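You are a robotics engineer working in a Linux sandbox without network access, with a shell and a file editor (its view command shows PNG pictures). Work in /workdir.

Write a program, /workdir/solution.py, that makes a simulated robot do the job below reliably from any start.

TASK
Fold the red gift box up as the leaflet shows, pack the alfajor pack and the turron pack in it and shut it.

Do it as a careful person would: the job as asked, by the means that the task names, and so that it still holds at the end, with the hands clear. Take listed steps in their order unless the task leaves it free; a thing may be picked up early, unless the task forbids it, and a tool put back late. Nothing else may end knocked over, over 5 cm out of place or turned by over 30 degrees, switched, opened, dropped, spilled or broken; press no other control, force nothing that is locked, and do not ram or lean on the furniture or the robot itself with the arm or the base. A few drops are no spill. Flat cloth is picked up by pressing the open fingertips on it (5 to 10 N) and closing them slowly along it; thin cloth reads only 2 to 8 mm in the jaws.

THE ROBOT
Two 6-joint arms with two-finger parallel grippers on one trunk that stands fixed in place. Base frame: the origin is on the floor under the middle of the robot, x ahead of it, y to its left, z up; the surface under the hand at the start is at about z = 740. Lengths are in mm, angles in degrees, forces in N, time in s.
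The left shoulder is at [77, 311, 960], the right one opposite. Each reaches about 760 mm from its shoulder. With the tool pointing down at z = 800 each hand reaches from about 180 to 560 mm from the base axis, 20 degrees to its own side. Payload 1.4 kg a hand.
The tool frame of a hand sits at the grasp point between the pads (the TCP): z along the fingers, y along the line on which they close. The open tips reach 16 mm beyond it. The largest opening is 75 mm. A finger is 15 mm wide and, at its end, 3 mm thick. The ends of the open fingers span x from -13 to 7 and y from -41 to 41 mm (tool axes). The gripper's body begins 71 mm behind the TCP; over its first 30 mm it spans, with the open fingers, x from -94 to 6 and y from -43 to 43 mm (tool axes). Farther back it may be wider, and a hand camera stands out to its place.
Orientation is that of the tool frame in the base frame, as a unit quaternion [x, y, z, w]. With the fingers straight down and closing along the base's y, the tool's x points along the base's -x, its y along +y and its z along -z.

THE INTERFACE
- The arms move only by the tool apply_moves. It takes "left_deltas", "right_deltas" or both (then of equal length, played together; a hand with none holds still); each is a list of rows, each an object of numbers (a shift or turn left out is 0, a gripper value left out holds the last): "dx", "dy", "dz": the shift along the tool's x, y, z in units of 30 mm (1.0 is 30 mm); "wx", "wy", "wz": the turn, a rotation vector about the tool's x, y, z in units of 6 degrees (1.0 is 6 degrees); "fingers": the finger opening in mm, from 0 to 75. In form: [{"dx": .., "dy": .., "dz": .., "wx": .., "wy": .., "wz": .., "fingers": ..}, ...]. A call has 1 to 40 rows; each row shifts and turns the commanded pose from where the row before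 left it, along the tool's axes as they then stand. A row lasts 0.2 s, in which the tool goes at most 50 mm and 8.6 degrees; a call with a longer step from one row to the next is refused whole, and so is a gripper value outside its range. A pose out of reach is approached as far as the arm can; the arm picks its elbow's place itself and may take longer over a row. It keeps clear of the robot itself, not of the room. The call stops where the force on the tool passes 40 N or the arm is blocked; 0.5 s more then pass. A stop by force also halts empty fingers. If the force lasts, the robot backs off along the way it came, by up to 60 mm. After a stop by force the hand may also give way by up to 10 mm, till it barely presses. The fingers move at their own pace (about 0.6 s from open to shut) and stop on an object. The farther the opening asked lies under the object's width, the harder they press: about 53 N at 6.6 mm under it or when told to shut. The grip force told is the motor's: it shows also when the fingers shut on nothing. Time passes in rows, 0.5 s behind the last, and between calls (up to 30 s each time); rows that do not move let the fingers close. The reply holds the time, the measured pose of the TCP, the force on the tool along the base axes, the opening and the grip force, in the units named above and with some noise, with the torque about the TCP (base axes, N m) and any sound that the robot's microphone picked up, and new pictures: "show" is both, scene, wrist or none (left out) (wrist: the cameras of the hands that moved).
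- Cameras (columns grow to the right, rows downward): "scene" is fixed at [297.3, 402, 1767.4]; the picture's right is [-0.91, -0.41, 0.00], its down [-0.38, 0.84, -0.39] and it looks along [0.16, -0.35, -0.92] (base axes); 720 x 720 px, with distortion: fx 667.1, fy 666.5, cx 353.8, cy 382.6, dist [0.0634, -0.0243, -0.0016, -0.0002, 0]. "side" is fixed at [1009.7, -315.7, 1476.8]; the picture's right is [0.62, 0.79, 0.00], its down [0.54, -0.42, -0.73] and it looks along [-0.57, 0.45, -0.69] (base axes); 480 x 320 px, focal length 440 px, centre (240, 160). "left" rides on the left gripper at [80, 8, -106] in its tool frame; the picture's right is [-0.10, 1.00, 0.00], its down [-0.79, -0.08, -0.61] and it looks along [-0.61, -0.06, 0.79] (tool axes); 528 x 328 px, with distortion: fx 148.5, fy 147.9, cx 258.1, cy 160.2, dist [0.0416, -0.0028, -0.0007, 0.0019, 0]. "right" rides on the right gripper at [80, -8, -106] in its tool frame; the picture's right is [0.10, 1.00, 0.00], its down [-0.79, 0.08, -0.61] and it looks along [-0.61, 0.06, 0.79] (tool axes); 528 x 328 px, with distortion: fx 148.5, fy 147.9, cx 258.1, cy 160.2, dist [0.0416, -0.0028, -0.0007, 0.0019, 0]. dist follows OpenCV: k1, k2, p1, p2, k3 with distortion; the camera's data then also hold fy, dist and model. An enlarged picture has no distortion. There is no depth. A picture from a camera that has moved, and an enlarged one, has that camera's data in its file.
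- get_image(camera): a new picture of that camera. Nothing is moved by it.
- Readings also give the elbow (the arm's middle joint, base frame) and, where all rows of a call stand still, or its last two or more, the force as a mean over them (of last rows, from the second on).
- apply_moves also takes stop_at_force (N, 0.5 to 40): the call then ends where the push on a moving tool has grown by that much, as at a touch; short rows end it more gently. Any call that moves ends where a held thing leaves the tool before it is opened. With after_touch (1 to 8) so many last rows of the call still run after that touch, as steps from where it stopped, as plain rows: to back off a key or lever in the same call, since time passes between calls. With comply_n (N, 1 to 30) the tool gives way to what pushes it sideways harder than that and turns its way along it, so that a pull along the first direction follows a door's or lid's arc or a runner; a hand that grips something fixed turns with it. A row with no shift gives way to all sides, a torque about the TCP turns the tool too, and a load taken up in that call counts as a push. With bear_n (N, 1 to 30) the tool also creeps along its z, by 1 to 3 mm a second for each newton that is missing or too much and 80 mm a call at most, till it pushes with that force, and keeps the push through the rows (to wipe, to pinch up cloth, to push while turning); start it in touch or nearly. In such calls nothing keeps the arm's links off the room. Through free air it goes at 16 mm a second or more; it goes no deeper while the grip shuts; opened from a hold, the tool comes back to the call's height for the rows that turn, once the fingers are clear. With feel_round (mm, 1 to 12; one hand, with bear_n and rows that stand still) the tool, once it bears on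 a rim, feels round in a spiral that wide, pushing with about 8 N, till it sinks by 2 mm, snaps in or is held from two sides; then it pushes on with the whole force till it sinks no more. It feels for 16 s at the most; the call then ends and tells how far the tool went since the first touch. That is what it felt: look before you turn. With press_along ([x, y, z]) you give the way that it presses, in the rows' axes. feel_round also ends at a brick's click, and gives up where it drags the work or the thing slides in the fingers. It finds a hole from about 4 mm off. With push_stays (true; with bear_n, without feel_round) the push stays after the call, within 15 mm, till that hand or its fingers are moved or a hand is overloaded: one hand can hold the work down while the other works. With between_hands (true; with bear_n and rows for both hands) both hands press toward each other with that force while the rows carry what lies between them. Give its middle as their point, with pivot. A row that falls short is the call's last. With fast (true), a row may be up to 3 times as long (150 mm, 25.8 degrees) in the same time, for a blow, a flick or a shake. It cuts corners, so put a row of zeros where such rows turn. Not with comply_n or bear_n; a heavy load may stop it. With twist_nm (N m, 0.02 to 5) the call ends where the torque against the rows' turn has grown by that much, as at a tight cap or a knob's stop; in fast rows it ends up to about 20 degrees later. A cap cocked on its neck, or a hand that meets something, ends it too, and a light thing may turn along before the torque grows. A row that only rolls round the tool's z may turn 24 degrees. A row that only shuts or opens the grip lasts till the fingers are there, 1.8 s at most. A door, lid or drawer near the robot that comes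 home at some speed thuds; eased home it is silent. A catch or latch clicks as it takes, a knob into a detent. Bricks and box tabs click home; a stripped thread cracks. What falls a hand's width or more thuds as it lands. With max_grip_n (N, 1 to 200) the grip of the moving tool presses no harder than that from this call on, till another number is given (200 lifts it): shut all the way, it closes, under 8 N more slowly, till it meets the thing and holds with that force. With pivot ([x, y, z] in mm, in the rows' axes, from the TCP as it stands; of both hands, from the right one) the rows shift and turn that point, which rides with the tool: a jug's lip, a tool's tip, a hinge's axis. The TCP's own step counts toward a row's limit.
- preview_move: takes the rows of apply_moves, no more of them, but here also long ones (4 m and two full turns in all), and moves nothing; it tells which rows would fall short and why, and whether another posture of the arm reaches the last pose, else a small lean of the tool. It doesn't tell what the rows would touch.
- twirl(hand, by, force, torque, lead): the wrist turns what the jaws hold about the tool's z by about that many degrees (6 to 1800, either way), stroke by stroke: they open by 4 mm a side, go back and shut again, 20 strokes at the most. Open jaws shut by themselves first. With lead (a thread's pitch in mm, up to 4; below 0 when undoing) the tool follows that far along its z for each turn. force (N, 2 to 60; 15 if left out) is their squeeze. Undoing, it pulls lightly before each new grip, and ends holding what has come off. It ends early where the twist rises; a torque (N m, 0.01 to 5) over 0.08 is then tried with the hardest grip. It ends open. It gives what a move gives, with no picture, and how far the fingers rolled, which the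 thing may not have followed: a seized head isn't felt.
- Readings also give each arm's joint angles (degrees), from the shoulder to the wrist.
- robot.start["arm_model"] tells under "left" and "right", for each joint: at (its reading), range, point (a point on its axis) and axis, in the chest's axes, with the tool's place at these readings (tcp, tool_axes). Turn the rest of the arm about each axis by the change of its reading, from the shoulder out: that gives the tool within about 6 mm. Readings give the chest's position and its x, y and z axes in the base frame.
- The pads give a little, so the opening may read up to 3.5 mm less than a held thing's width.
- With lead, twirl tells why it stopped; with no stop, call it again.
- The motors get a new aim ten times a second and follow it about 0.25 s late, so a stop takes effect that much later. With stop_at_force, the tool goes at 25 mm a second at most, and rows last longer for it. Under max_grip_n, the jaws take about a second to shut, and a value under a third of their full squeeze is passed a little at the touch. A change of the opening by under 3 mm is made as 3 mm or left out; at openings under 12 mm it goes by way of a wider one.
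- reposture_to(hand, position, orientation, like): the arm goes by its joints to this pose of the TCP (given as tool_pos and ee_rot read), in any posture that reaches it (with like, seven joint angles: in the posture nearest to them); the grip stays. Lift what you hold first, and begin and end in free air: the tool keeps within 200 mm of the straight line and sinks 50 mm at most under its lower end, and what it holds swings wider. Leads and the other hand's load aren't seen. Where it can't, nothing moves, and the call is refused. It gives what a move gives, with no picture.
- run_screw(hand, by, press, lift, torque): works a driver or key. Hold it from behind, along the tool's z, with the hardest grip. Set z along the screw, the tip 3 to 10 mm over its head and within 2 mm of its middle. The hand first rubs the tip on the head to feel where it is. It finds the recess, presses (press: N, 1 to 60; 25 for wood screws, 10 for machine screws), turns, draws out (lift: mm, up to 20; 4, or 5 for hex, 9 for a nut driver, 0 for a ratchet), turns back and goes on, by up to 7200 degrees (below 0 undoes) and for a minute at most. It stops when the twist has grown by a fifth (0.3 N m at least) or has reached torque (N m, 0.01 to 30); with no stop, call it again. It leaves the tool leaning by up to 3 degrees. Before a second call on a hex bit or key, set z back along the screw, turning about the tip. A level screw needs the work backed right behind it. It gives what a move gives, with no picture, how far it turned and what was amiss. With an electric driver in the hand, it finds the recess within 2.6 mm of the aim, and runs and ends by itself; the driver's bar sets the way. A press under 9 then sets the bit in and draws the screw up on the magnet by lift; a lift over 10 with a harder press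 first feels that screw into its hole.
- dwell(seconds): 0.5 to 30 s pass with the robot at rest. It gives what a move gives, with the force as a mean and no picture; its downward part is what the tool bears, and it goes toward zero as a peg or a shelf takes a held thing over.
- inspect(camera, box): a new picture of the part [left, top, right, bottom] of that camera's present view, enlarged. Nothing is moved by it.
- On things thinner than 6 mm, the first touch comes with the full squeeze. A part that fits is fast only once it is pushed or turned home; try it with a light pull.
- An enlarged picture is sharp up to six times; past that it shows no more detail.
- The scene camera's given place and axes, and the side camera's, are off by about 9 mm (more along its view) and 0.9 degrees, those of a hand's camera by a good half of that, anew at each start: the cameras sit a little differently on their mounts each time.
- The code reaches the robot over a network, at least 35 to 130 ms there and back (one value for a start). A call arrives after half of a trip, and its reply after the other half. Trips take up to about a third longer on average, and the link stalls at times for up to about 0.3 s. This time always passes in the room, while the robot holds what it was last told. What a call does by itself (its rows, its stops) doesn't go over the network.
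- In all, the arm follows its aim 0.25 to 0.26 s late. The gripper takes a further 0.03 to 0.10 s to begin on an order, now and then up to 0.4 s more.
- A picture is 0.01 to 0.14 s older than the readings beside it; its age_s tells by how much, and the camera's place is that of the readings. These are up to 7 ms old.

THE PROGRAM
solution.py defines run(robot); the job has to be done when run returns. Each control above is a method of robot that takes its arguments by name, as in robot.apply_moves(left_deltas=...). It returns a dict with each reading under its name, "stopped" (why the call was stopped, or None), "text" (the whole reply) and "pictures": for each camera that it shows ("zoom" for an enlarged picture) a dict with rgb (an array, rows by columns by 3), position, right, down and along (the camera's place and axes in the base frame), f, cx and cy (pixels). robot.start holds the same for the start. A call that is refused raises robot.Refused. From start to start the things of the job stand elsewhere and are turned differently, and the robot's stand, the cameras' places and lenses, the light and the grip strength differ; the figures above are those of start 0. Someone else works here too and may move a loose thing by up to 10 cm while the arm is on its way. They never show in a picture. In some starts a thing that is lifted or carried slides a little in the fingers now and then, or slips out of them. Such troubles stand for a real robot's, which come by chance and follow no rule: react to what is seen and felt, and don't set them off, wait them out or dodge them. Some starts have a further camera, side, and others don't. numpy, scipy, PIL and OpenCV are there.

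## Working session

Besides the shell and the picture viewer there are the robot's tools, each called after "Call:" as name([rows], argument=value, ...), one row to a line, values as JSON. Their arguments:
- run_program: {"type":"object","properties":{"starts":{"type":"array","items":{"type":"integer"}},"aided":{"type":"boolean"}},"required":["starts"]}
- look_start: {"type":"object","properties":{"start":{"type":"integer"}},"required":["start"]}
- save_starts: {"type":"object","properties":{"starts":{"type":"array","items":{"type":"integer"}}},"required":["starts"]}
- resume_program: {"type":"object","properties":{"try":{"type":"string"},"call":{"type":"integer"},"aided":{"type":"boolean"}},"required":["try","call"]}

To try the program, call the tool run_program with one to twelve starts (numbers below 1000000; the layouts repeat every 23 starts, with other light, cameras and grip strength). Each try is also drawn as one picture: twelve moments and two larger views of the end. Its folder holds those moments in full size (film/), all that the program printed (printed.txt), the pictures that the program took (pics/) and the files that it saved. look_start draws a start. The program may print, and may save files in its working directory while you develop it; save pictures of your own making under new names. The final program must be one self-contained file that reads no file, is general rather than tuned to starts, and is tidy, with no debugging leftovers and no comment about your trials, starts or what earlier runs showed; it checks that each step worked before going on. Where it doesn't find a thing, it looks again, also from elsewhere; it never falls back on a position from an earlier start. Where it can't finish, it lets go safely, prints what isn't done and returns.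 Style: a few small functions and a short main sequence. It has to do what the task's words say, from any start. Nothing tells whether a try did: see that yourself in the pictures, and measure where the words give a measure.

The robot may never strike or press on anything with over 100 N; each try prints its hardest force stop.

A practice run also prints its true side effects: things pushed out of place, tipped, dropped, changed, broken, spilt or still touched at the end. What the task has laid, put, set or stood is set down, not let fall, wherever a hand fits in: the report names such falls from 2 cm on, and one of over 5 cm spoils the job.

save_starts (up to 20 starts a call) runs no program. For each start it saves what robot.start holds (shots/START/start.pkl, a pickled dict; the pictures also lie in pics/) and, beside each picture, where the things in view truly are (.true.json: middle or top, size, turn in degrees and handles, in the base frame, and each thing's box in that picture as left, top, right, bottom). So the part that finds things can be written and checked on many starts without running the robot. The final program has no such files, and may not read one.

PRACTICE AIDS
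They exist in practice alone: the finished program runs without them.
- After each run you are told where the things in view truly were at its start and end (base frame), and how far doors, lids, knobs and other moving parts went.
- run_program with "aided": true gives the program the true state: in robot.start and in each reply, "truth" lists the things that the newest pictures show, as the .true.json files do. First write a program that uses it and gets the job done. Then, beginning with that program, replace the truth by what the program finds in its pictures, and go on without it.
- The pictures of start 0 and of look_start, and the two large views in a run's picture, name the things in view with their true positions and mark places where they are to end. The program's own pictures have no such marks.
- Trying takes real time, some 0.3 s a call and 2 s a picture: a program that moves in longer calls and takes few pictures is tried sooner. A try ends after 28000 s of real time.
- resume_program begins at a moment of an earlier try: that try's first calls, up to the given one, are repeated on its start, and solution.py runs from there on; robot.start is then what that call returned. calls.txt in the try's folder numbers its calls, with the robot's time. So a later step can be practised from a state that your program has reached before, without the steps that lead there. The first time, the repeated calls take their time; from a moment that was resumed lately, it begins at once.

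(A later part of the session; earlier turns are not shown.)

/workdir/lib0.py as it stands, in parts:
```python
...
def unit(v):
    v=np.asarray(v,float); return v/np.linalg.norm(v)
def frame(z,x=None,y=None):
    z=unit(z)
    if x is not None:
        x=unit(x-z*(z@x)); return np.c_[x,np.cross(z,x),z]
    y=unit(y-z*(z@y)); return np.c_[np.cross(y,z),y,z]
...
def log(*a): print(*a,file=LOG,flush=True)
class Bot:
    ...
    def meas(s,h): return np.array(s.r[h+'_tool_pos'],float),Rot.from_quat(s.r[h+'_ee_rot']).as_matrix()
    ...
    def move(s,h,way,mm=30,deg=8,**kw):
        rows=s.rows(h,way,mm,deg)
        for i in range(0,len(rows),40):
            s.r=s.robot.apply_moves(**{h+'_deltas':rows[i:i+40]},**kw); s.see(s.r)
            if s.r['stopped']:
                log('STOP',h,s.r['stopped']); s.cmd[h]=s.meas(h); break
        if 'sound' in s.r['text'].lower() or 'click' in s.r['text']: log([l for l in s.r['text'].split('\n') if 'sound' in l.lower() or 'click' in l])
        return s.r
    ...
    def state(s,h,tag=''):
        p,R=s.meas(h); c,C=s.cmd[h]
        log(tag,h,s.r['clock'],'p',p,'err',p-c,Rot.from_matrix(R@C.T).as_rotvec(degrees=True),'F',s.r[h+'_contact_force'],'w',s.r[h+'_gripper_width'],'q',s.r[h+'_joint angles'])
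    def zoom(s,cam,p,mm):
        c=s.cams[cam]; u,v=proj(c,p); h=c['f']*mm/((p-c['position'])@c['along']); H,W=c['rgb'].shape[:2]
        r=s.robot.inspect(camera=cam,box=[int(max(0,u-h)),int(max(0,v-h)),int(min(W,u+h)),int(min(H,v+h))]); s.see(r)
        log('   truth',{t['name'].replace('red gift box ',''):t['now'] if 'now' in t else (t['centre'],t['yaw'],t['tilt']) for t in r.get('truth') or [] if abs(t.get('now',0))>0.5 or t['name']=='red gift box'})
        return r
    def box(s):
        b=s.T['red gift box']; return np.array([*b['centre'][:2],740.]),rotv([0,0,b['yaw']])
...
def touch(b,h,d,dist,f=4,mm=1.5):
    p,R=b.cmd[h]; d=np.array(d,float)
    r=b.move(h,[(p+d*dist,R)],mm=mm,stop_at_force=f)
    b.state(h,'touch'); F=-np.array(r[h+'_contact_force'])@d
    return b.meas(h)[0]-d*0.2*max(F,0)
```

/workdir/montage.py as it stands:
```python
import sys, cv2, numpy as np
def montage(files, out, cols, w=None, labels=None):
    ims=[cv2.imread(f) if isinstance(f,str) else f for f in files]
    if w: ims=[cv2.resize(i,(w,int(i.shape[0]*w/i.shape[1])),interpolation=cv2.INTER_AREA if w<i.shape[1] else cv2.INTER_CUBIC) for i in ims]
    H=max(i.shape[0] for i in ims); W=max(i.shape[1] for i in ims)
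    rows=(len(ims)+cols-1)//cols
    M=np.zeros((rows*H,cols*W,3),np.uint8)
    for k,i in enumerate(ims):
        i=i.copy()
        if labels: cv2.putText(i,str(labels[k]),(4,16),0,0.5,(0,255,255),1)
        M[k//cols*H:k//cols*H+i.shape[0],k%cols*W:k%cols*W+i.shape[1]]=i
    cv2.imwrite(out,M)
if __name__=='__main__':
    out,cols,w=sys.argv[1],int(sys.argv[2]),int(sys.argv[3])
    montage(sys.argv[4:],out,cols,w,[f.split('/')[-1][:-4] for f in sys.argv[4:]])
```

Call:
run_program(starts=[18,41,64], aided=true)

```text
start 18: the program ran to its end; ended at 51 s after 32 calls; force stops 0; side effects: sweet box right side is still touched; picture: runs/010_start18/film.png
truly, at the start (base frame, mm): red gift box middle [455.0, 107.0, 741.0], turned -83.0 degrees; alfajor pack middle [542.0, -236.0, 758.0], turned 83.0 degrees; red gift box inside top [459.0, 107.0, 743.0], turned -83.0 degrees; turron pack middle [453.0, -224.0, 758.0], turned 83.0 degrees; red gift box front wall middle [364.0, 95.0, 741.0], turned to 0.0 degrees (shut 90.0, open 0.0); red gift box left front ear middle [351.0, 211.0, 741.0], turned to -0.0 degrees (shut 90.0, open 0.0); red gift box right front ear middle [380.0, -20.0, 741.0], turned to -0.0 degrees (shut 90.0, open 0.0); red gift box left outer wall middle [439.0, 232.0, 741.0], turned to -0.0 degrees (shut 90.0, open 0.0); red gift box left wall top middle [434.0, 267.0, 741.0], turned to 0.0 degrees (shut 90.0, open 0.0); red gift box right outer wall middle [470.0, -18.0, 741.0], turned to -0.0 degrees (shut 90.0, open 0.0); red gift box left inner wall middle [430.0, 302.0, 741.0], turned to 0.0 degrees (shut 90.0, open 0.0); red gift box right wall top middle [475.0, -54.0, 741.0], turned to 0.0 degrees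 (shut 90.0, open 0.0); red gift box back wall middle [546.0, 118.0, 741.0], turned to -0.0 degrees (shut 90.0, open 0.0); red gift box right inner wall middle [479.0, -89.0, 741.0], turned to 0.0 degrees (shut 90.0, open 0.0); red gift box left back ear middle [530.0, 233.0, 741.0], turned to 0.0 degrees (shut 90.0, open 0.0); red gift box right back ear middle [559.0, 3.0, 741.0], turned to 0.0 degrees (shut 90.0, open 0.0)
truly, at the end (base frame, mm): red gift box middle [473.0, 112.0, 741.0], turned -89.0 degrees; alfajor pack middle [542.0, -236.0, 758.0], turned 83.0 degrees; red gift box inside top [477.0, 112.0, 743.0], turned -89.0 degrees; turron pack middle [453.0, -224.0, 758.0], turned 83.0 degrees; red gift box right outer wall middle [476.0, -14.0, 741.0], turned to 0.0 degrees (shut 90.0, open 0.0); red gift box right wall top middle [477.0, -49.0, 741.0], turned to 0.0 degrees (shut 90.0, open 0.0); red gift box right back ear middle [566.0, -2.0, 742.0], turned to 0.0 degrees (shut 90.0, open 0.0); red gift box right inner wall middle [477.0, -85.0, 741.0], turned to -0.0 degrees (shut 90.0, open 0.0); red gift box right front ear middle [385.0, -6.0, 742.0], turned to 0.0 degrees (shut 90.0, open 0.0); red gift box front wall middle [382.0, 110.0, 742.0], turned to 1.1 degrees (shut 90.0, open 0.0); red gift box back wall middle [565.0, 114.0, 741.0], turned to 0.0 degrees (shut 90.0, open 0.0); red gift box left front ear middle [380.0, 227.0, 742.0], turned to 0.0 degrees (shut 90.0, open 0.0); red gift box right lid wing middle [657.0, 10.0, 742.0], turned to 0.0 degrees (shut 90.0, open 0.0); red gift box lid middle [654.0, 117.0, 742.0], turned to -0.0 degrees (shut 90.0, open 0.0); red gift box left outer wall middle [470.0, 238.0, 741.0],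 turned to -0.0 degrees (shut 90.0, open 0.0); red gift box left back ear middle [560.0, 231.0, 742.0], turned to 0.0 degrees (shut 90.0, open 0.0)
truly, parts that move: red gift box front wall turns from 90 (shut) to 0 (open) degrees: 0 at the start, 0 to 1.1 on the way, 1.1 at the end; red gift box left front ear turns from 90 (shut) to 0 (open) degrees: -0 at the start, -0 to -0 on the way, 0 at the end; red gift box right front ear turns from 90 (shut) to 0 (open) degrees: -0 at the start, -0 to -0 on the way, 0 at the end; red gift box left outer wall turns from 90 (shut) to 0 (open) degrees: -0 at the start, -0 to -0 on the way, -0 at the end; red gift box left wall top turns from 90 (shut) to 0 (open) degrees: 0 at the start, 0 to 0 on the way, 0 at the end; red gift box right outer wall turns from 90 (shut) to 0 (open) degrees: -0 at the start, -0 to -0 on the way, 0 at the end; red gift box left inner wall turns from 90 (shut) to 0 (open) degrees: 0 at the start, 0 to 0 on the way, 0 at the end; red gift box right wall top turns from 90 (shut) to 0 (open) degrees: 0 at the start, 0 to 0 on the way, 0 at the end

start 41: the program ran to its end; ended at 50 s after 32 calls; force stops 0; side effects: sweet box is still touched; picture: runs/010_start41/film.png
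truly, at the start (base frame, mm): red gift box middle [455.0, 107.0, 741.0], turned -83.0 degrees; alfajor pack middle [542.0, -236.0, 758.0], turned 83.0 degrees; red gift box inside top [459.0, 107.0, 743.0], turned -83.0 degrees; turron pack middle [453.0, -224.0, 758.0], turned 83.0 degrees; red gift box front wall middle [364.0, 95.0, 741.0], turned to 0.0 degrees (shut 90.0, open 0.0); red gift box left front ear middle [351.0, 211.0, 741.0], turned to -0.0 degrees (shut 90.0, open 0.0); red gift box left outer wall middle [439.0, 232.0, 741.0], turned to -0.0 degrees (shut 90.0, open 0.0); red gift box right front ear middle [380.0, -20.0, 741.0], turned to -0.0 degrees (shut 90.0, open 0.0); red gift box left wall top middle [434.0, 267.0, 741.0], turned to 0.0 degrees (shut 90.0, open 0.0); red gift box left inner wall middle [430.0, 302.0, 741.0], turned to 0.0 degrees (shut 90.0, open 0.0); red gift box right outer wall middle [470.0, -18.0, 741.0], turned to -0.0 degrees (shut 90.0, open 0.0); red gift box back wall middle [546.0, 118.0, 741.0], turned to -0.0 degrees (shut 90.0, open 0.0); red gift box left back ear middle [530.0, 233.0, 741.0], turned to 0.0 degrees (shut 90.0, open 0.0); red gift box right wall top middle [475.0, -54.0, 741.0], turned to 0.0 degrees (shut 90.0, open 0.0); red gift box right inner wall middle [479.0, -89.0, 741.0], turned to 0.0 degrees (shut 90.0, open 0.0); red gift box right back ear middle [559.0, 3.0, 741.0], turned to 0.0 degrees (shut 90.0, open 0.0)
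truly, at the end (base frame, mm): red gift box middle [457.0, 103.0, 741.0], turned -83.0 degrees; alfajor pack middle [542.0, -236.0, 758.0], turned 83.0 degrees; red gift box inside top [461.0, 103.0, 743.0], turned -83.0 degrees; turron pack middle [453.0, -224.0, 758.0], turned 83.0 degrees; red gift box left wall top middle [437.0, 263.0, 742.0], turned to 0.4 degrees (shut 90.0, open 0.0); red gift box left outer wall middle [441.0, 227.0, 742.0], turned to 0.0 degrees (shut 90.0, open 0.0); red gift box left inner wall middle [432.0, 298.0, 742.0], turned to 0.5 degrees (shut 90.0, open 0.0); red gift box right outer wall middle [474.0, -22.0, 742.0], turned to 0.0 degrees (shut 90.0, open 0.0); red gift box back wall middle [548.0, 114.0, 741.0], turned to 0.0 degrees (shut 90.0, open 0.0); red gift box right back ear middle [562.0, -1.0, 742.0], turned to 0.0 degrees (shut 90.0, open 0.0); red gift box left front ear middle [353.0, 206.0, 742.0], turned to -0.0 degrees (shut 90.0, open 0.0); red gift box left back ear middle [532.0, 229.0, 742.0], turned to 0.0 degrees (shut 90.0, open 0.0); red gift box right wall top middle [478.0, -58.0, 742.0], turned to -0.0 degrees (shut 90.0, open 0.0); red gift box front wall middle [367.0, 91.0, 742.0], turned to 0.0 degrees (shut 90.0, open 0.0); red gift box right front ear middle [383.0, -24.0, 742.0], turned to 0.0 degrees (shut 90.0, open 0.0); red gift box right inner wall middle [483.0, -93.0, 742.0], turned to -0.0 degrees (shut 90.0, open 0.0)
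truly, parts that move: red gift box front wall turns from 90 (shut) to 0 (open) degrees: 0 at the start, 0 to 0 on the way, 0 at the end; red gift box left front ear turns from 90 (shut) to 0 (open) degrees: -0 at the start, -0 to -0 on the way, -0 at the end; red gift box left outer wall turns from 90 (shut) to 0 (open) degrees: -0 at the start, -0 to -0 on the way, 0 at the end; red gift box right front ear turns from 90 (shut) to 0 (open) degrees: -0 at the start, -0 to -0 on the way, 0 at the end; red gift box left wall top turns from 90 (shut) to 0 (open) degrees: 0 at the start, 0 to 0.4 on the way, 0.4 at the end; red gift box left inner wall turns from 90 (shut) to 0 (open) degrees: 0 at the start, 0 to 0.5 on the way, 0.5 at the end; red gift box right outer wall turns from 90 (shut) to 0 (open) degrees: -0 at the start, -0 to -0 on the way, 0 at the end; red gift box back wall turns from 90 (shut) to 0 (open) degrees: -0 at the start, -0 to -0 on the way, 0 at the end

start 64: the program ran to its end; ended at 54 s after 32 calls; force stops 0; side effects: none; picture: runs/010_start64/film.png
truly, at the start (base frame, mm): red gift box middle [455.0, 107.0, 741.0], turned -83.0 degrees; alfajor pack middle [542.0, -236.0, 758.0], turned 83.0 degrees; red gift box inside top [459.0, 107.0, 743.0], turned -83.0 degrees; turron pack middle [453.0, -224.0, 758.0], turned 83.0 degrees; red gift box left front ear middle [351.0, 211.0, 741.0], turned to -0.0 degrees (shut 90.0, open 0.0); red gift box front wall middle [364.0, 95.0, 741.0], turned to 0.0 degrees (shut 90.0, open 0.0); red gift box left outer wall middle [439.0, 232.0, 741.0], turned to -0.0 degrees (shut 90.0, open 0.0); red gift box left wall top middle [434.0, 267.0, 741.0], turned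 to 0.0 degrees (shut 90.0, open 0.0); red gift box left inner wall middle [430.0, 302.0, 741.0], turned to 0.0 degrees (shut 90.0, open 0.0); sweets board middle [498.0, -230.0, 744.0], turned 83.0 degrees; red gift box right inner wall middle [479.0, -89.0, 741.0], turned to 0.0 degrees (shut 90.0, open 0.0); red gift box left back ear middle [530.0, 233.0, 741.0], turned to 0.0 degrees (shut 90.0, open 0.0); red gift box right front ear middle [380.0, -20.0, 741.0], turned to -0.0 degrees (shut 90.0, open 0.0); red gift box back wall middle [546.0, 118.0, 741.0], turned to -0.0 degrees (shut 90.0, open 0.0); red gift box right wall top middle [475.0, -54.0, 741.0], turned to 0.0 degrees (shut 90.0, open 0.0); red gift box right outer wall middle [470.0, -18.0, 741.0], turned to -0.0 degrees (shut 90.0, open 0.0)
truly, at the end (base frame, mm): red gift box middle [455.0, 98.0, 742.0], turned -88.0 degrees; alfajor pack middle [542.0, -236.0, 758.0], turned 83.0 degrees; red gift box inside top [459.0, 98.0, 743.0], turned -88.0 degrees; turron pack middle [453.0, -224.0, 758.0], turned 83.0 degrees; red gift box left lid wing middle [633.0, 211.0, 742.0], turned to 0.2 degrees (shut 90.0, open 0.0); red gift box left back ear middle [541.0, 218.0, 742.0], turned to 0.0 degrees (shut 90.0, open 0.0); red gift box left inner wall middle [448.0, 295.0, 742.0], turned to -0.0 degrees (shut 90.0, open 0.0); red gift box left wall top middle [449.0, 260.0, 742.0], turned to -0.0 degrees (shut 90.0, open 0.0); red gift box left outer wall middle [450.0, 224.0, 742.0], turned to 0.0 degrees (shut 90.0, open 0.0); red gift box right outer wall middle [460.0, -28.0, 742.0], turned to 0.0 degrees (shut 90.0, open 0.0); red gift box lid middle [636.0, 105.0, 742.0], turned to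 0.0 degrees (shut 90.0, open 0.0); red gift box right wall top middle [461.0, -63.0, 742.0], turned to -0.0 degrees (shut 90.0, open 0.0); red gift box right front ear middle [369.0, -21.0, 742.0], turned to 0.0 degrees (shut 90.0, open 0.0); red gift box front wall middle [364.0, 95.0, 742.0], turned to 0.0 degrees (shut 90.0, open 0.0); red gift box back wall middle [547.0, 102.0, 742.0], turned to -0.0 degrees (shut 90.0, open 0.0); red gift box right back ear middle [550.0, -14.0, 742.0], turned to 0.0 degrees (shut 90.0, open 0.0)
truly, parts that move: red gift box left front ear turns from 90 (shut) to 0 (open) degrees: -0 at the start, -0 to -0 on the way, -0 at the end; red gift box front wall turns from 90 (shut) to 0 (open) degrees: 0 at the start, 0 to 0 on the way, 0 at the end; red gift box left outer wall turns from 90 (shut) to 0 (open) degrees: -0 at the start, -0 to -0 on the way, 0 at the end; red gift box left wall top turns from 90 (shut) to 0 (open) degrees: 0 at the start, 0 to 0 on the way, -0 at the end; red gift box left inner wall turns from 90 (shut) to 0 (open) degrees: 0 at the start, 0 to 0 on the way, -0 at the end; red gift box right inner wall turns from 90 (shut) to 0 (open) degrees: 0 at the start, 0 to 0 on the way, 0 at the end; red gift box left back ear turns from 90 (shut) to 0 (open) degrees: 0 at the start, 0 to 0 on the way, 0 at the end; red gift box right front ear turns from 90 (shut) to 0 (open) degrees: -0 at the start, -0 to -0 on the way, 0 at the end
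```

```bash
cd /workdir; ds=$(ls -d runs/* | tail -3); for d in $ds; do echo $d; cat $d/log.txt | grep -v 'as was asked' | sed 's/ q \[.*//' | cut -c1-200; done; python3 montage.py v/b.png 11 180 $(for d in $ds; do ls $d/pics/*zoom.png; done)
```

```text
runs/010_start18
touch right 5.7 p [483.8  25.6 771.1] err [0. 0. 0.] [0. 0. 0.] F [-0.1, 0.5, 0.6] w 0.0
 right 6.4 p [484.   25.4 767.5] err [ 0.2 -0.2  8.3] [-0.1 -0.  -0.1] F [-5.5, -3.8, 15.0] w 0.0
 left 9.8 p [318.3 139.6 782.8] err [-1.3 -0.1 -0.1] [-0.2 -0.3  0.4] F [-0.1, 0.7, 0.2] w 30.3
touch left 13.2 p [318.5 139.8 758.9] err [0. 0. 0.] [0. 0. 0.] F [-0.2, -0.6, 2.3] w 30.3
edge left 19.1 p [357.  146.7 759.3] err [-6.2  1.4 -1.1] [0.2 1.5 0.3] F [-1.3, -0.3, -0.9] w 30.7
dz 1.4281143857339202 dr -19.941438656572306
 left 21.1 p [369.3 144.8 789.2] err [-1.1 -1.2 -1.7] [-0.1  0.3 -0.2] F [-0.2, -0.3, -1.3] w 30.3
   truth {'red gift box': ([473.0, 112.0, 742.0], -89.0, 0), 'front wall': 1.1}
 left 22.9 p [392.5 147.6 812.3] err [-0.  -1.1 -0.9] [-0.1 -0.  -0.1] F [-0.9, 0.8, -0.8] w 30.3
   truth {'red gift box': ([473.0, 112.0, 742.0], -89.0, 0), 'front wall': 1.1}
   truth {'red gift box': ([473.0, 112.0, 742.0], -89.0, 0), 'front wall': 1.1}
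   truth {'red gift box': ([473.0, 112.0, 742.0], -89.0, 0), 'front wall': 1.1}
90 left 32.0 p [405.4 148.9 798.8] err [-25.3  -4.5  -0.2] [ 0.1 -0.2 -0.2] F [-1.3, 0.2, 0.7] w 0.0
   truth {'red gift box': ([473.0, 112.0, 742.0], -89.0, 0), 'front wall': 1.1}
   truth {'red gift box': ([473.0, 112.0, 742.0], -89.0, 0), 'front wall': 1.1}
120 left 36.8 p [405.2 149.7 797.4] err [-48.2  -6.5  -1.6] [ 0.1 -0.2 -0.2] F [-0.6, 0.1, -0.5] w 0.0
   truth {'red gift box': ([473.0, 112.0, 742.0], -89.0, 0), 'front wall': 1.1}
   truth {'red gift box': ([473.0, 112.0, 741.0], -89.0, 0), 'front wall': 1.1}
150 left 42.6 p [407.6 149.7 783.8] err [-66.1  -9.   -0.6] [ 0.1 -0.2 -0.2] F [0.0, 0.2, 0.1] w 0.0
   truth {'red gift box': ([473.0, 112.0, 741.0], -89.0, 0), 'front wall': 1.1}
   truth {'red gift box': ([473.0, 112.0, 741.0], -89.0, 0), 'front wall': 1.1}
   truth {'red gift box': ([473.0, 112.0, 741.0], -89.0, 0), 'front wall': 1.1}
runs/010_start41
touch right 5.8 p [477.7  74.3 771.4] err [0. 0. 0.] [0. 0. 0.] F [-0.2, 0.5, 2.7] w 0.0
 right 6.6 p [477.7  73.9 768.5] err [ 0.  -0.4  8.6] [-0.  -0.1  0.2] F [-3.4, -2.7, 15.7] w 0.0
 left 9.0 p [428.7 339.9 783.3] err [ 1.4 -0.8  0.4] [ 0.1 -0.2  0. ] F [-0.5, -0.7, 0.3] w 30.6
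touch left 12.4 p [425.9 341.2 758.1] err [0. 0. 0.] [0. 0. 0.] F [1.1, -0.2, 1.6] w 30.6
edge left 17.5 p [428.6 318.  757.8] err [0. 0. 0.] [0. 0. 0.] F [-0.2, 0.4, -0.1] w 30.6
dz 0.48811438573397936 dr -4.728159922022667
 left 19.5 p [430.8 300.1 811.7] err [-1.7  1.2 -0. ] [-0.  -0.2 -0.1] F [0.2, 0.4, -0.2] w 30.6
   truth {'red gift box': ([457.0, 104.0, 741.0], -83.0, 0)}
 left 21.9 p [439.8 244.3 866.7] err [0.6 0.7 0.2] [-0.3 -0.2 -0.1] F [0.4, 0.5, -0.4] w 30.6
   truth {'red gift box': ([457.0, 104.0, 741.0], -83.0, 0)}
   truth {'red gift box': ([457.0, 104.0, 741.0], -83.0, 0)}
   truth {'red gift box': ([457.0, 104.0, 741.0], -83.0, 0)}
90 left 32.5 p [448.7 174.5 801.3] err [1.  0.2 3.3] [-0.7 -0.4 -0.1] F [-1.3, 1.0, 0.1] w 0.0
   truth {'red gift box': ([457.0, 104.0, 741.0], -83.0, 0)}
   truth {'red gift box': ([457.0, 104.0, 741.0], -83.0, 0)}
120 left 37.3 p [451.3 152.1 802. ] err [0.8 0.5 4. ] [-0.7 -0.4 -0.1] F [-1.5, 0.5, 1.1] w 0.0
   truth {'red gift box': ([457.0, 104.0, 741.0], -83.0, 0)}
   truth {'red gift box': ([457.0, 104.0, 741.0], -83.0, 0)}
150 left 42.7 p [453.4 140.6 786.5] err [0.4 9.3 3.1] [ 1.3 -0.1  0. ] F [-0.1, 7.5, 1.6] w 0.0
   truth {'red gift box': ([457.0, 102.0, 741.0], -83.0, 0)}
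   truth {'red gift box': ([457.0, 102.0, 741.0], -83.0, 0)}
   truth {'red gift box': ([457.0, 103.0, 741.0], -83.0, 0)}
runs/010_start64
touch right 6.1 p [460.8  75.1 842.6] err [-13.2 -29.1  98.8] [-1.4  3.  -4.5] F [0.4, -0.7, 0.2] w 0.0
 right 7.5 p [450.1  48.8 927.5] err [-10.7 -26.3  96.9] [-1.4  3.  -4.5] F [-0.6, -0.1, 0.1] w 0.0
 left 10.3 p [614.4 271.4 782. ] err [-1.1  0.4  0.1] [-0.   0.1  0. ] F [2.6, 0.1, 0.2] w 30.4
touch left 13.3 p [615.6 271.1 762.9] err [0. 0. 0.] [0. 0. 0.] F [1.1, 0.8, 0.9] w 30.4
edge left 19.4 p [621.8 228.  763.3] err [ 0.7  1.6 -0.8] [-0.  -0.1 -0. ] F [-0.9, 0.4, 0.5] w 30.4
dz 6.1972104755443524 dr -25.42298457715937
 left 21.5 p [622.7 217.2 787.2] err [ 0.5  1.1 -2.4] [-0.1  0.1 -0.1] F [-0.8, 0.1, 0.1] w 30.4
   truth {'red gift box': ([455.0, 98.0, 742.0], -88.0, 0)}
 left 23.6 p [625.  198.4 807.3] err [ 0.5  0.8 -0.9] [-0.1 -0.  -0.1] F [-2.2, -0.4, -0.2] w 30.4
   truth {'red gift box': ([455.0, 98.0, 742.0], -88.0, 0)}
   truth {'red gift box': ([455.0, 98.0, 742.0], -88.0, 0)}
   truth {'red gift box': ([455.0, 98.0, 742.0], -88.0, 0)}
90 left 33.6 p [633.  164.7 797.6] err [4.4 0.4 0.9] [-0.3 -0.7  0. ] F [-2.6, 0.7, 0.6] w 0.0
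   truth {'red gift box': ([455.0, 98.0, 742.0], -88.0, 0)}
   truth {'red gift box': ([455.0, 98.0, 742.0], -88.0, 0)}
120 left 39.5 p [629.6 154.  795.5] err [-1.3  8.9 -1.2] [-0.2 -0.1 -0.1] F [-1.4, 1.2, -0.6] w 0.0
   truth {'red gift box': ([455.0, 98.0, 742.0], -88.0, 0)}
   truth {'red gift box': ([455.0, 98.0, 742.0], -88.0, 0)}
150 left 45.8 p [629.4 148.7 783.5] err [-4.4 27.3 -4.6] [-0.1 -0.2 -0.2] F [-0.5, 0.0, 0.9] w 0.0
   truth {'red gift box': ([455.0, 98.0, 742.0], -88.0, 0)}
   truth {'red gift box': ([455.0, 98.0, 742.0], -88.0, 0)}
   truth {'red gift box': ([455.0, 98.0, 742.0], -88.0, 0)}
```

View /workdir/v/b.png

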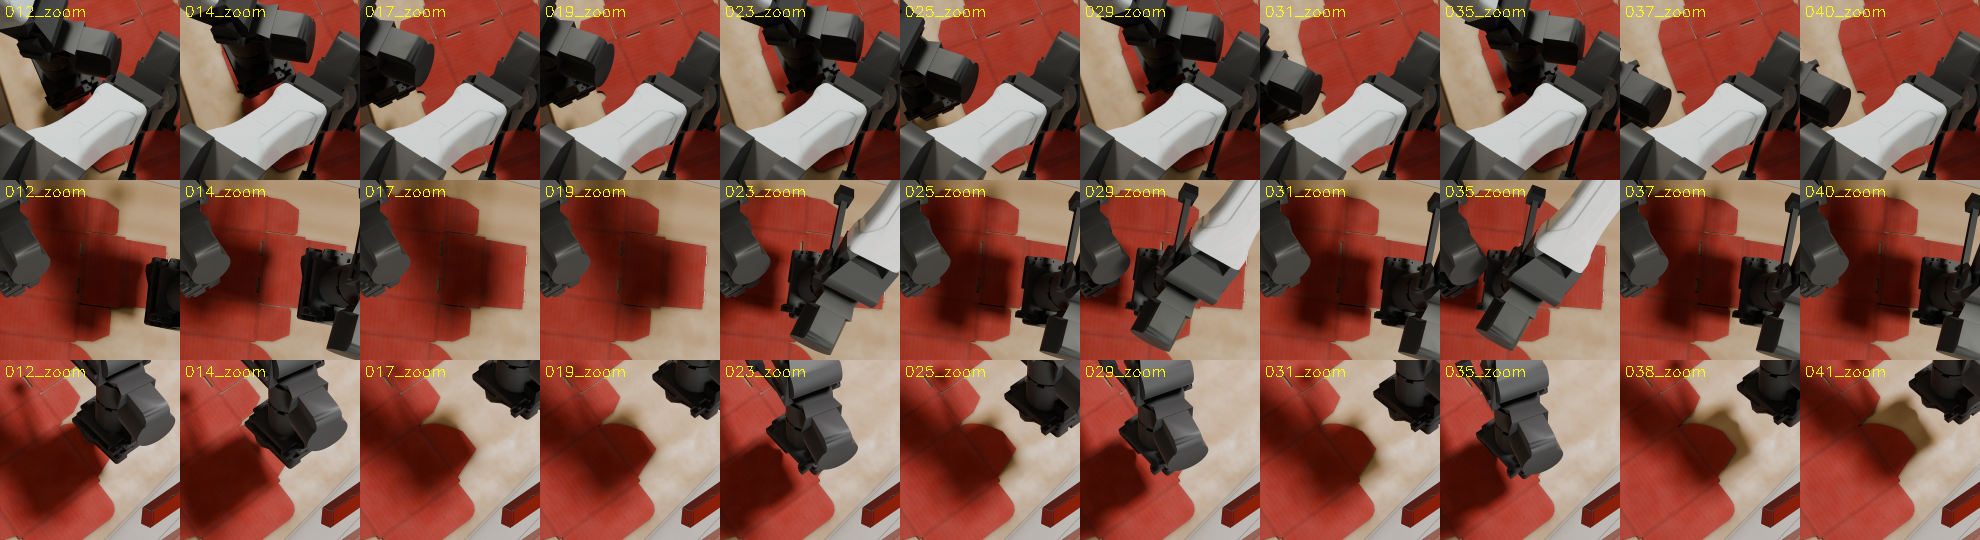

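```bash
cd /workdir
cat > exp.py <<'E'
def run(robot):
    V={802:0,758:1,756:2}[int(robot.start['pictures']['scene']['f'])]
    b=Bot(robot); o,B=b.box(); X,Y,Z=B.T
    def tcp(tip,R,pt=(1,0,16)): return o+B@np.array(tip,float)-R@np.array(pt,float)
    n,h,L,side=((-Y,59,66,X*25),(-X,93,137,0*X))[V]
    t=np.radians(8)
    Rl=frame(-Z*np.cos(t)-n*np.sin(t),y=n if V!=0 else -n); w=30; pt=np.array((1,w/2*(1 if V!=0 else -1),16))
    H,A=('right','left')
    if V==0:
        H,A='left','right'; Rl=frame(-Z*np.cos(t)-n*np.sin(t),y=n); pt=np.array((1,15,16))
    def at(r,z): return o+n*r+side+Z*z-Rl@pt
    b.move('left',[(np.array([350,330,950.]),b.cmd['left'][1])],mm=45)
    d=unit([1,1,0]) if H=='right' else unit([1,-1.2,0])
    Rh=frame(-Z*np.cos(.6)+d*np.sin(.6),x=-d)
    hp=([25,50],[50,0])[V]
    b.move(H,[(tcp([*hp,120],Rh),Rh,0),(tcp([*hp,30],Rh),Rh)],mm=45)
    p=touch(b,H,-Z,40,mm=2.5); b.move(H,[(p-Z*12,Rh)]); b.state(H)
    b.move(A,[(at(h+L+18,120),Rl,w),(at(h+L+18,25),Rl)],mm=45); b.state(A)
    p=touch(b,A,-Z,50,mm=2); dz=p[2]-at(0,0)[2]
    b.move(A,[(p+Z*1,Rl)])
    b.move(A,[(p+Z*1-n*45,Rl)],mm=2,stop_at_force=4); b.state(A,'edge')
    p=b.meas(A)[0]; dr=(p-at(h+L,0))@n; log('dz',dz,'dr',dr)
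    def look(): b.zoom('side',o+n*h,150)
    way=[(at(h+dr+Lc*np.cos(a),dz+1+Lc*np.sin(a)),Rl) for a in np.radians(np.arange(0,61,5)) for Lc in [L*(np.cos(a*.5) if V==1 else 1)-10]]
    b.move(A,way[:1],mm=3); b.state(A)
    b.move(A,way[1:7],mm=10); b.state(A); look()
    b.move(A,way[7:],mm=10); b.state(A); look()
    b.move(A,[(way[-1][0]+Z*30,Rl),(at(h+L+30,L+30),Rl,0)]); look()
    robot.dwell(seconds=3); look()
    for a in (90,125):
        hh=45 if a<100 else 35
        b.move(A,[(at(h+L+30,dz+12),Rl),(at(h+40,dz+12),Rl),(at(h+20,dz+hh),Rl)] if a==90 else [(at(h+40,dz+hh),Rl)],mm=20)
        b.move(A,[(at(h+dr-8+hh/np.tan(np.radians(a)),dz+hh),Rl)],mm=10); b.state(A,a); look()
        b.move(A,[(at(h+80,dz+hh),Rl)],mm=20); look()
    robot.dwell(seconds=5); look()
E
cat lib0.py exp.py > solution.py
```

```text
(no output)
```

Call:
run_program(starts=[18,41], aided=true)

```text
start 18: the program ran to its end; ended at 47 s after 29 calls; force stops 0; side effects: sweet box is still touched; picture: runs/011_start18/film.png
truly, at the start (base frame, mm): red gift box middle [455.0, 107.0, 741.0], turned -83.0 degrees; alfajor pack middle [542.0, -236.0, 758.0], turned 83.0 degrees; red gift box inside top [459.0, 107.0, 743.0], turned -83.0 degrees; turron pack middle [453.0, -224.0, 758.0], turned 83.0 degrees; red gift box front wall middle [364.0, 95.0, 741.0], turned to 0.0 degrees (shut 90.0, open 0.0); red gift box left front ear middle [351.0, 211.0, 741.0], turned to -0.0 degrees (shut 90.0, open 0.0); red gift box right front ear middle [380.0, -20.0, 741.0], turned to -0.0 degrees (shut 90.0, open 0.0); red gift box left outer wall middle [439.0, 232.0, 741.0], turned to -0.0 degrees (shut 90.0, open 0.0); red gift box left wall top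 middle [434.0, 267.0, 741.0], turned to 0.0 degrees (shut 90.0, open 0.0); red gift box right outer wall middle [470.0, -18.0, 741.0], turned to -0.0 degrees (shut 90.0, open 0.0); red gift box left inner wall middle [430.0, 302.0, 741.0], turned to 0.0 degrees (shut 90.0, open 0.0); red gift box right wall top middle [475.0, -54.0, 741.0], turned to 0.0 degrees (shut 90.0, open 0.0); red gift box back wall middle [546.0, 118.0, 741.0], turned to -0.0 degrees (shut 90.0, open 0.0); red gift box right inner wall middle [479.0, -89.0, 741.0], turned to 0.0 degrees (shut 90.0, open 0.0); red gift box left back ear middle [530.0, 233.0, 741.0], turned to 0.0 degrees (shut 90.0, open 0.0); red gift box right back ear middle [559.0, 3.0, 741.0], turned to 0.0 degrees (shut 90.0, open 0.0)
truly, at the end (base frame, mm): red gift box middle [457.0, 105.0, 741.0], turned -83.0 degrees; alfajor pack middle [542.0, -236.0, 758.0], turned 83.0 degrees; red gift box inside top [461.0, 106.0, 743.0], turned -83.0 degrees; turron pack middle [453.0, -224.0, 758.0], turned 83.0 degrees; red gift box back wall middle [548.0, 117.0, 741.0], turned to 0.0 degrees (shut 90.0, open 0.0); red gift box right back ear middle [561.0, 1.0, 742.0], turned to 0.0 degrees (shut 90.0, open 0.0); red gift box right outer wall middle [473.0, -20.0, 742.0], turned to 0.0 degrees (shut 90.0, open 0.0); red gift box lid middle [637.0, 128.0, 742.0], turned to -0.0 degrees (shut 90.0, open 0.0); red gift box left back ear middle [532.0, 232.0, 742.0], turned to 0.0 degrees (shut 90.0, open 0.0); red gift box front wall middle [366.0, 94.0, 742.0], turned to -0.0 degrees (shut 90.0, open 0.0); red gift box left outer wall middle [441.0, 230.0, 742.0], turned to 0.0 degrees (shut 90.0, open 0.0); red gift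 box right wall top middle [477.0, -56.0, 742.0], turned to -0.0 degrees (shut 90.0, open 0.0); red gift box right lid wing middle [651.0, 23.0, 741.0], turned to 0.0 degrees (shut 90.0, open 0.0); red gift box right front ear middle [382.0, -22.0, 742.0], turned to -0.0 degrees (shut 90.0, open 0.0); red gift box left lid wing middle [624.0, 233.0, 742.0], turned to -0.0 degrees (shut 90.0, open 0.0); red gift box left wall top middle [437.0, 266.0, 742.0], turned to -0.0 degrees (shut 90.0, open 0.0)
truly, parts that move: red gift box front wall turns from 90 (shut) to 0 (open) degrees: 0 at the start, 0 to 0 on the way, -0 at the end; red gift box left front ear turns from 90 (shut) to 0 (open) degrees: -0 at the start, -0 to -0 on the way, -0 at the end; red gift box right front ear turns from 90 (shut) to 0 (open) degrees: -0 at the start, -0 to -0 on the way, -0 at the end; red gift box left outer wall turns from 90 (shut) to 0 (open) degrees: -0 at the start, -0 to -0 on the way, 0 at the end; red gift box left wall top turns from 90 (shut) to 0 (open) degrees: 0 at the start, 0 to 0 on the way, -0 at the end; red gift box right outer wall turns from 90 (shut) to 0 (open) degrees: -0 at the start, -0 to -0 on the way, 0 at the end; red gift box left inner wall turns from 90 (shut) to 0 (open) degrees: 0 at the start, 0 to 0 on the way, 0 at the end; red gift box right wall top turns from 90 (shut) to 0 (open) degrees: 0 at the start, 0 to 0 on the way, -0 at the end

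start 41: the program ran to its end; ended at 49 s after 29 calls; force stops 0; side effects: sweet box is still touched; picture: runs/011_start41/film.png
truly, at the start (base frame, mm): red gift box middle [455.0, 107.0, 741.0], turned -83.0 degrees; alfajor pack middle [542.0, -236.0, 758.0], turned 83.0 degrees; red gift box inside top [459.0, 107.0, 743.0], turned -83.0 degrees; turron pack middle [453.0, -224.0, 758.0], turned 83.0 degrees; red gift box front wall middle [364.0, 95.0, 741.0], turned to 0.0 degrees (shut 90.0, open 0.0); red gift box left front ear middle [351.0, 211.0, 741.0], turned to -0.0 degrees (shut 90.0, open 0.0); red gift box left outer wall middle [439.0, 232.0, 741.0], turned to -0.0 degrees (shut 90.0, open 0.0); red gift box right front ear middle [380.0, -20.0, 741.0], turned to -0.0 degrees (shut 90.0, open 0.0); red gift box left wall top middle [434.0, 267.0, 741.0], turned to 0.0 degrees (shut 90.0, open 0.0); red gift box left inner wall middle [430.0, 302.0, 741.0], turned to 0.0 degrees (shut 90.0, open 0.0); red gift box right outer wall middle [470.0, -18.0, 741.0], turned to -0.0 degrees (shut 90.0, open 0.0); red gift box back wall middle [546.0, 118.0, 741.0], turned to -0.0 degrees (shut 90.0, open 0.0); red gift box left back ear middle [530.0, 233.0, 741.0], turned to 0.0 degrees (shut 90.0, open 0.0); red gift box right wall top middle [475.0, -54.0, 741.0], turned to 0.0 degrees (shut 90.0, open 0.0); red gift box right inner wall middle [479.0, -89.0, 741.0], turned to 0.0 degrees (shut 90.0, open 0.0); red gift box right back ear middle [559.0, 3.0, 741.0], turned to 0.0 degrees (shut 90.0, open 0.0)
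truly, at the end (base frame, mm): red gift box middle [460.0, 98.0, 741.0], turned -82.0 degrees; alfajor pack middle [542.0, -236.0, 758.0], turned 83.0 degrees; red gift box inside top [464.0, 99.0, 743.0], turned -82.0 degrees; turron pack middle [453.0, -224.0, 758.0], turned 83.0 degrees; red gift box left wall top middle [438.0, 258.0, 742.0], turned to -0.1 degrees (shut 90.0, open 0.0); red gift box left inner wall middle [433.0, 293.0, 742.0], turned to 0.1 degrees (shut 90.0, open 0.0); red gift box left outer wall middle [443.0, 223.0, 742.0], turned to 0.4 degrees (shut 90.0, open 0.0); red gift box right outer wall middle [477.0, -27.0, 742.0], turned to 0.0 degrees (shut 90.0, open 0.0); red gift box right front ear middle [386.0, -29.0, 742.0], turned to 0.0 degrees (shut 90.0, open 0.0); red gift box front wall middle [369.0, 86.0, 742.0], turned to 0.1 degrees (shut 90.0, open 0.0); red gift box right wall top middle [482.0, -62.0, 742.0], turned to -0.0 degrees (shut 90.0, open 0.0); red gift box right back ear middle [565.0, -5.0, 742.0], turned to 0.0 degrees (shut 90.0, open 0.0); red gift box back wall middle [551.0, 111.0, 741.0], turned to -0.0 degrees (shut 90.0, open 0.0); red gift box left front ear middle [355.0, 201.0, 742.0], turned to -0.0 degrees (shut 90.0, open 0.0); red gift box left back ear middle [533.0, 226.0, 742.0], turned to 0.0 degrees (shut 90.0, open 0.0); red gift box right inner wall middle [487.0, -97.0, 742.0], turned to -0.0 degrees (shut 90.0, open 0.0)
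truly, parts that move: red gift box front wall turns from 90 (shut) to 0 (open) degrees: 0 at the start, 0 to 0.1 on the way, 0.1 at the end; red gift box left front ear turns from 90 (shut) to 0 (open) degrees: -0 at the start, -0 to -0 on the way, -0 at the end; red gift box left outer wall turns from 90 (shut) to 0 (open) degrees: -0 at the start, -0 to 0.4 on the way, 0.4 at the end; red gift box right front ear turns from 90 (shut) to 0 (open) degrees: -0 at the start, -0 to -0 on the way, 0 at the end; red gift box left wall top turns from 90 (shut) to 0 (open) degrees: 0 at the start, -0.1 to 0 on the way, -0.1 at the end; red gift box left inner wall turns from 90 (shut) to 0 (open) degrees: 0 at the start, 0 to 0.1 on the way, 0.1 at the end; red gift box right outer wall turns from 90 (shut) to 0 (open) degrees: -0 at the start, -0 to -0 on the way, 0 at the end; red gift box back wall turns from 90 (shut) to 0 (open) degrees: -0 at the start, -0 to -0 on the way, -0 at the end
```

```bash
cd /workdir; ds=$(ls -d runs/* | tail -2); for d in $ds; do echo $d; cat $d/log.txt | grep -v 'as was asked' | sed 's/ q \[.*//' | cut -c1-200; done; python3 montage.py v/b.png 6 280 $(for d in $ds; do ls $d/pics/*zoom.png; done)
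```

```text
runs/011_start18
touch left 6.8 p [502.7  95.3 765.8] err [0. 0. 0.] [0. 0. 0.] F [0.5, -0.2, 2.0] w 0.0
 left 7.5 p [502.4  94.7 762.6] err [-0.3 -0.6  8.4] [0.  0.1 0.2] F [-7.5, 5.1, 20.1] w 0.0
 right 10.7 p [321.2  24.5 888.1] err [ -7.3 -42.8 105.2] [ 0.9  0.4 -8.2] F [-0.4, -0.1, 0.2] w 30.3
touch right 16.3 p [320.1  23.4 839.2] err [ -8.4 -43.9 106.3] [ 0.6  0.7 -8. ] F [-0.3, 0.3, 0.4] w 30.3
edge right 22.9 p [351.3 -20.9 944.5] err [-13.5 -49.8 104.2] [ 0.6  0.3 -8.2] F [-1.5, 0.1, -0.4] w 30.3
dz 81.348114385734 dr 6.141376362485944
 right 26.5 p [344.3  14.2 945. ] err [ -5.9 -55.8 104.7] [ 0.7  0.6 -7.8] F [0.3, 0.2, 0.5] w 30.3
 right 28.2 p [351.1  14.1 972.5] err [ -6.6 -56.8 104.2] [ 0.8  0.5 -8.2] F [-1.0, -0.8, -0.6] w 30.3
   truth {'red gift box': ([456.0, 106.0, 741.0], -83.0, 0)}
 right 29.6 p [369.6  25.9 984.5] err [ -8.4 -47.5  95.7] [ 4.  -1.7 -8.2] F [-1.3, -1.0, -0.7] w 30.3
   truth {'red gift box': ([456.0, 106.0, 741.0], -83.0, 0)}
   truth {'red gift box': ([456.0, 106.0, 741.0], -83.0, 0)}
   truth {'red gift box': ([456.0, 105.0, 741.0], -83.0, 0)}
90 right 36.1 p [388.3  24.8 982. ] err [-25.4 -53.   97.7] [ 4.8 -2.8 -7.9] F [-1.0, -1.6, -1.2] w 30.3
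   truth {'red gift box': ([457.0, 105.0, 741.0], -83.0, 0)}
   truth {'red gift box': ([457.0, 105.0, 741.0], -83.0, 0)}
125 right 39.7 p [407.1  27.2 973.6] err [-31.  -53.5  99.3] [ 5.3 -3.7 -7.9] F [-1.5, -1.7, -1.1] w 30.3
   truth {'red gift box': ([457.0, 105.0, 741.0], -83.0, 0)}
   truth {'red gift box': ([457.0, 105.0, 741.0], -83.0, 0)}
   truth {'red gift box': ([457.0, 105.0, 741.0], -83.0, 0)}
runs/011_start41
touch right 7.2 p [454.9  51.7 771. ] err [0. 0. 0.] [0. 0. 0.] F [-0.4, 0.1, 2.7] w 0.0
 right 8.2 p [456.8  52.6 767.9] err [1.9 0.9 8.4] [ 0.1 -0.1  0.1] F [-5.1, -4.8, 14.6] w 0.0
 left 9.9 p [426.6 344.5 783.9] err [-0.7  3.8  1. ] [ 0.3 -0.1  0.1] F [0.4, -0.1, 0.5] w 30.6
touch left 13.3 p [426.3 343.9 758.1] err [0. 0. 0.] [0. 0. 0.] F [0.0, 0.3, 1.1] w 30.6
edge left 18.6 p [429.4 320.1 757.8] err [0. 0. 0.] [0. 0. 0.] F [0.8, 0.6, 0.5] w 30.6
dz 0.3881143857339566 dr -2.74130847829998
 left 19.9 p [430.2 311.  758.7] err [-0.9  0.8 -0.6] [ 0.1  0.3 -0. ] F [1.0, 0.4, 0.1] w 30.6
 left 22.9 p [434.3 289.2 819.8] err [ 0.7 -0.1 -0.7] [-0.   0.  -0.1] F [-0.2, 0.2, -0.8] w 30.6
   truth {'red gift box': ([460.0, 98.0, 742.0], -82.0, 0)}
 left 25.9 p [441.1 238.7 854.7] err [1.2 0.6 1.3] [-0.4 -0.2 -0.1] F [-1.4, -0.2, 0.2] w 30.6
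   truth {'red gift box': ([460.0, 98.0, 742.0], -82.0, 0)}
   truth {'red gift box': ([460.0, 98.0, 742.0], -82.0, 0)}
   truth {'red gift box': ([460.0, 98.0, 742.0], -82.0, 0)}
90 left 36.7 p [446.7 174.  805.4] err [-0.8 -2.2  2.1] [-0.6 -0.1 -0.1] F [-0.7, 0.0, -0.4] w 0.0
   truth {'red gift box': ([460.0, 98.0, 741.0], -82.0, 0)}
   truth {'red gift box': ([460.0, 98.0, 741.0], -82.0, 0)}
125 left 41.7 p [451.8 151.5 794.3] err [ 1.3 -0.4  1. ] [-0.6 -0.1 -0.1] F [-2.0, 0.7, 0.8] w 0.0
   truth {'red gift box': ([460.0, 98.0, 741.0], -82.0, 0)}
   truth {'red gift box': ([460.0, 98.0, 741.0], -82.0, 0)}
   truth {'red gift box': ([460.0, 98.0, 741.0], -82.0, 0)}
```

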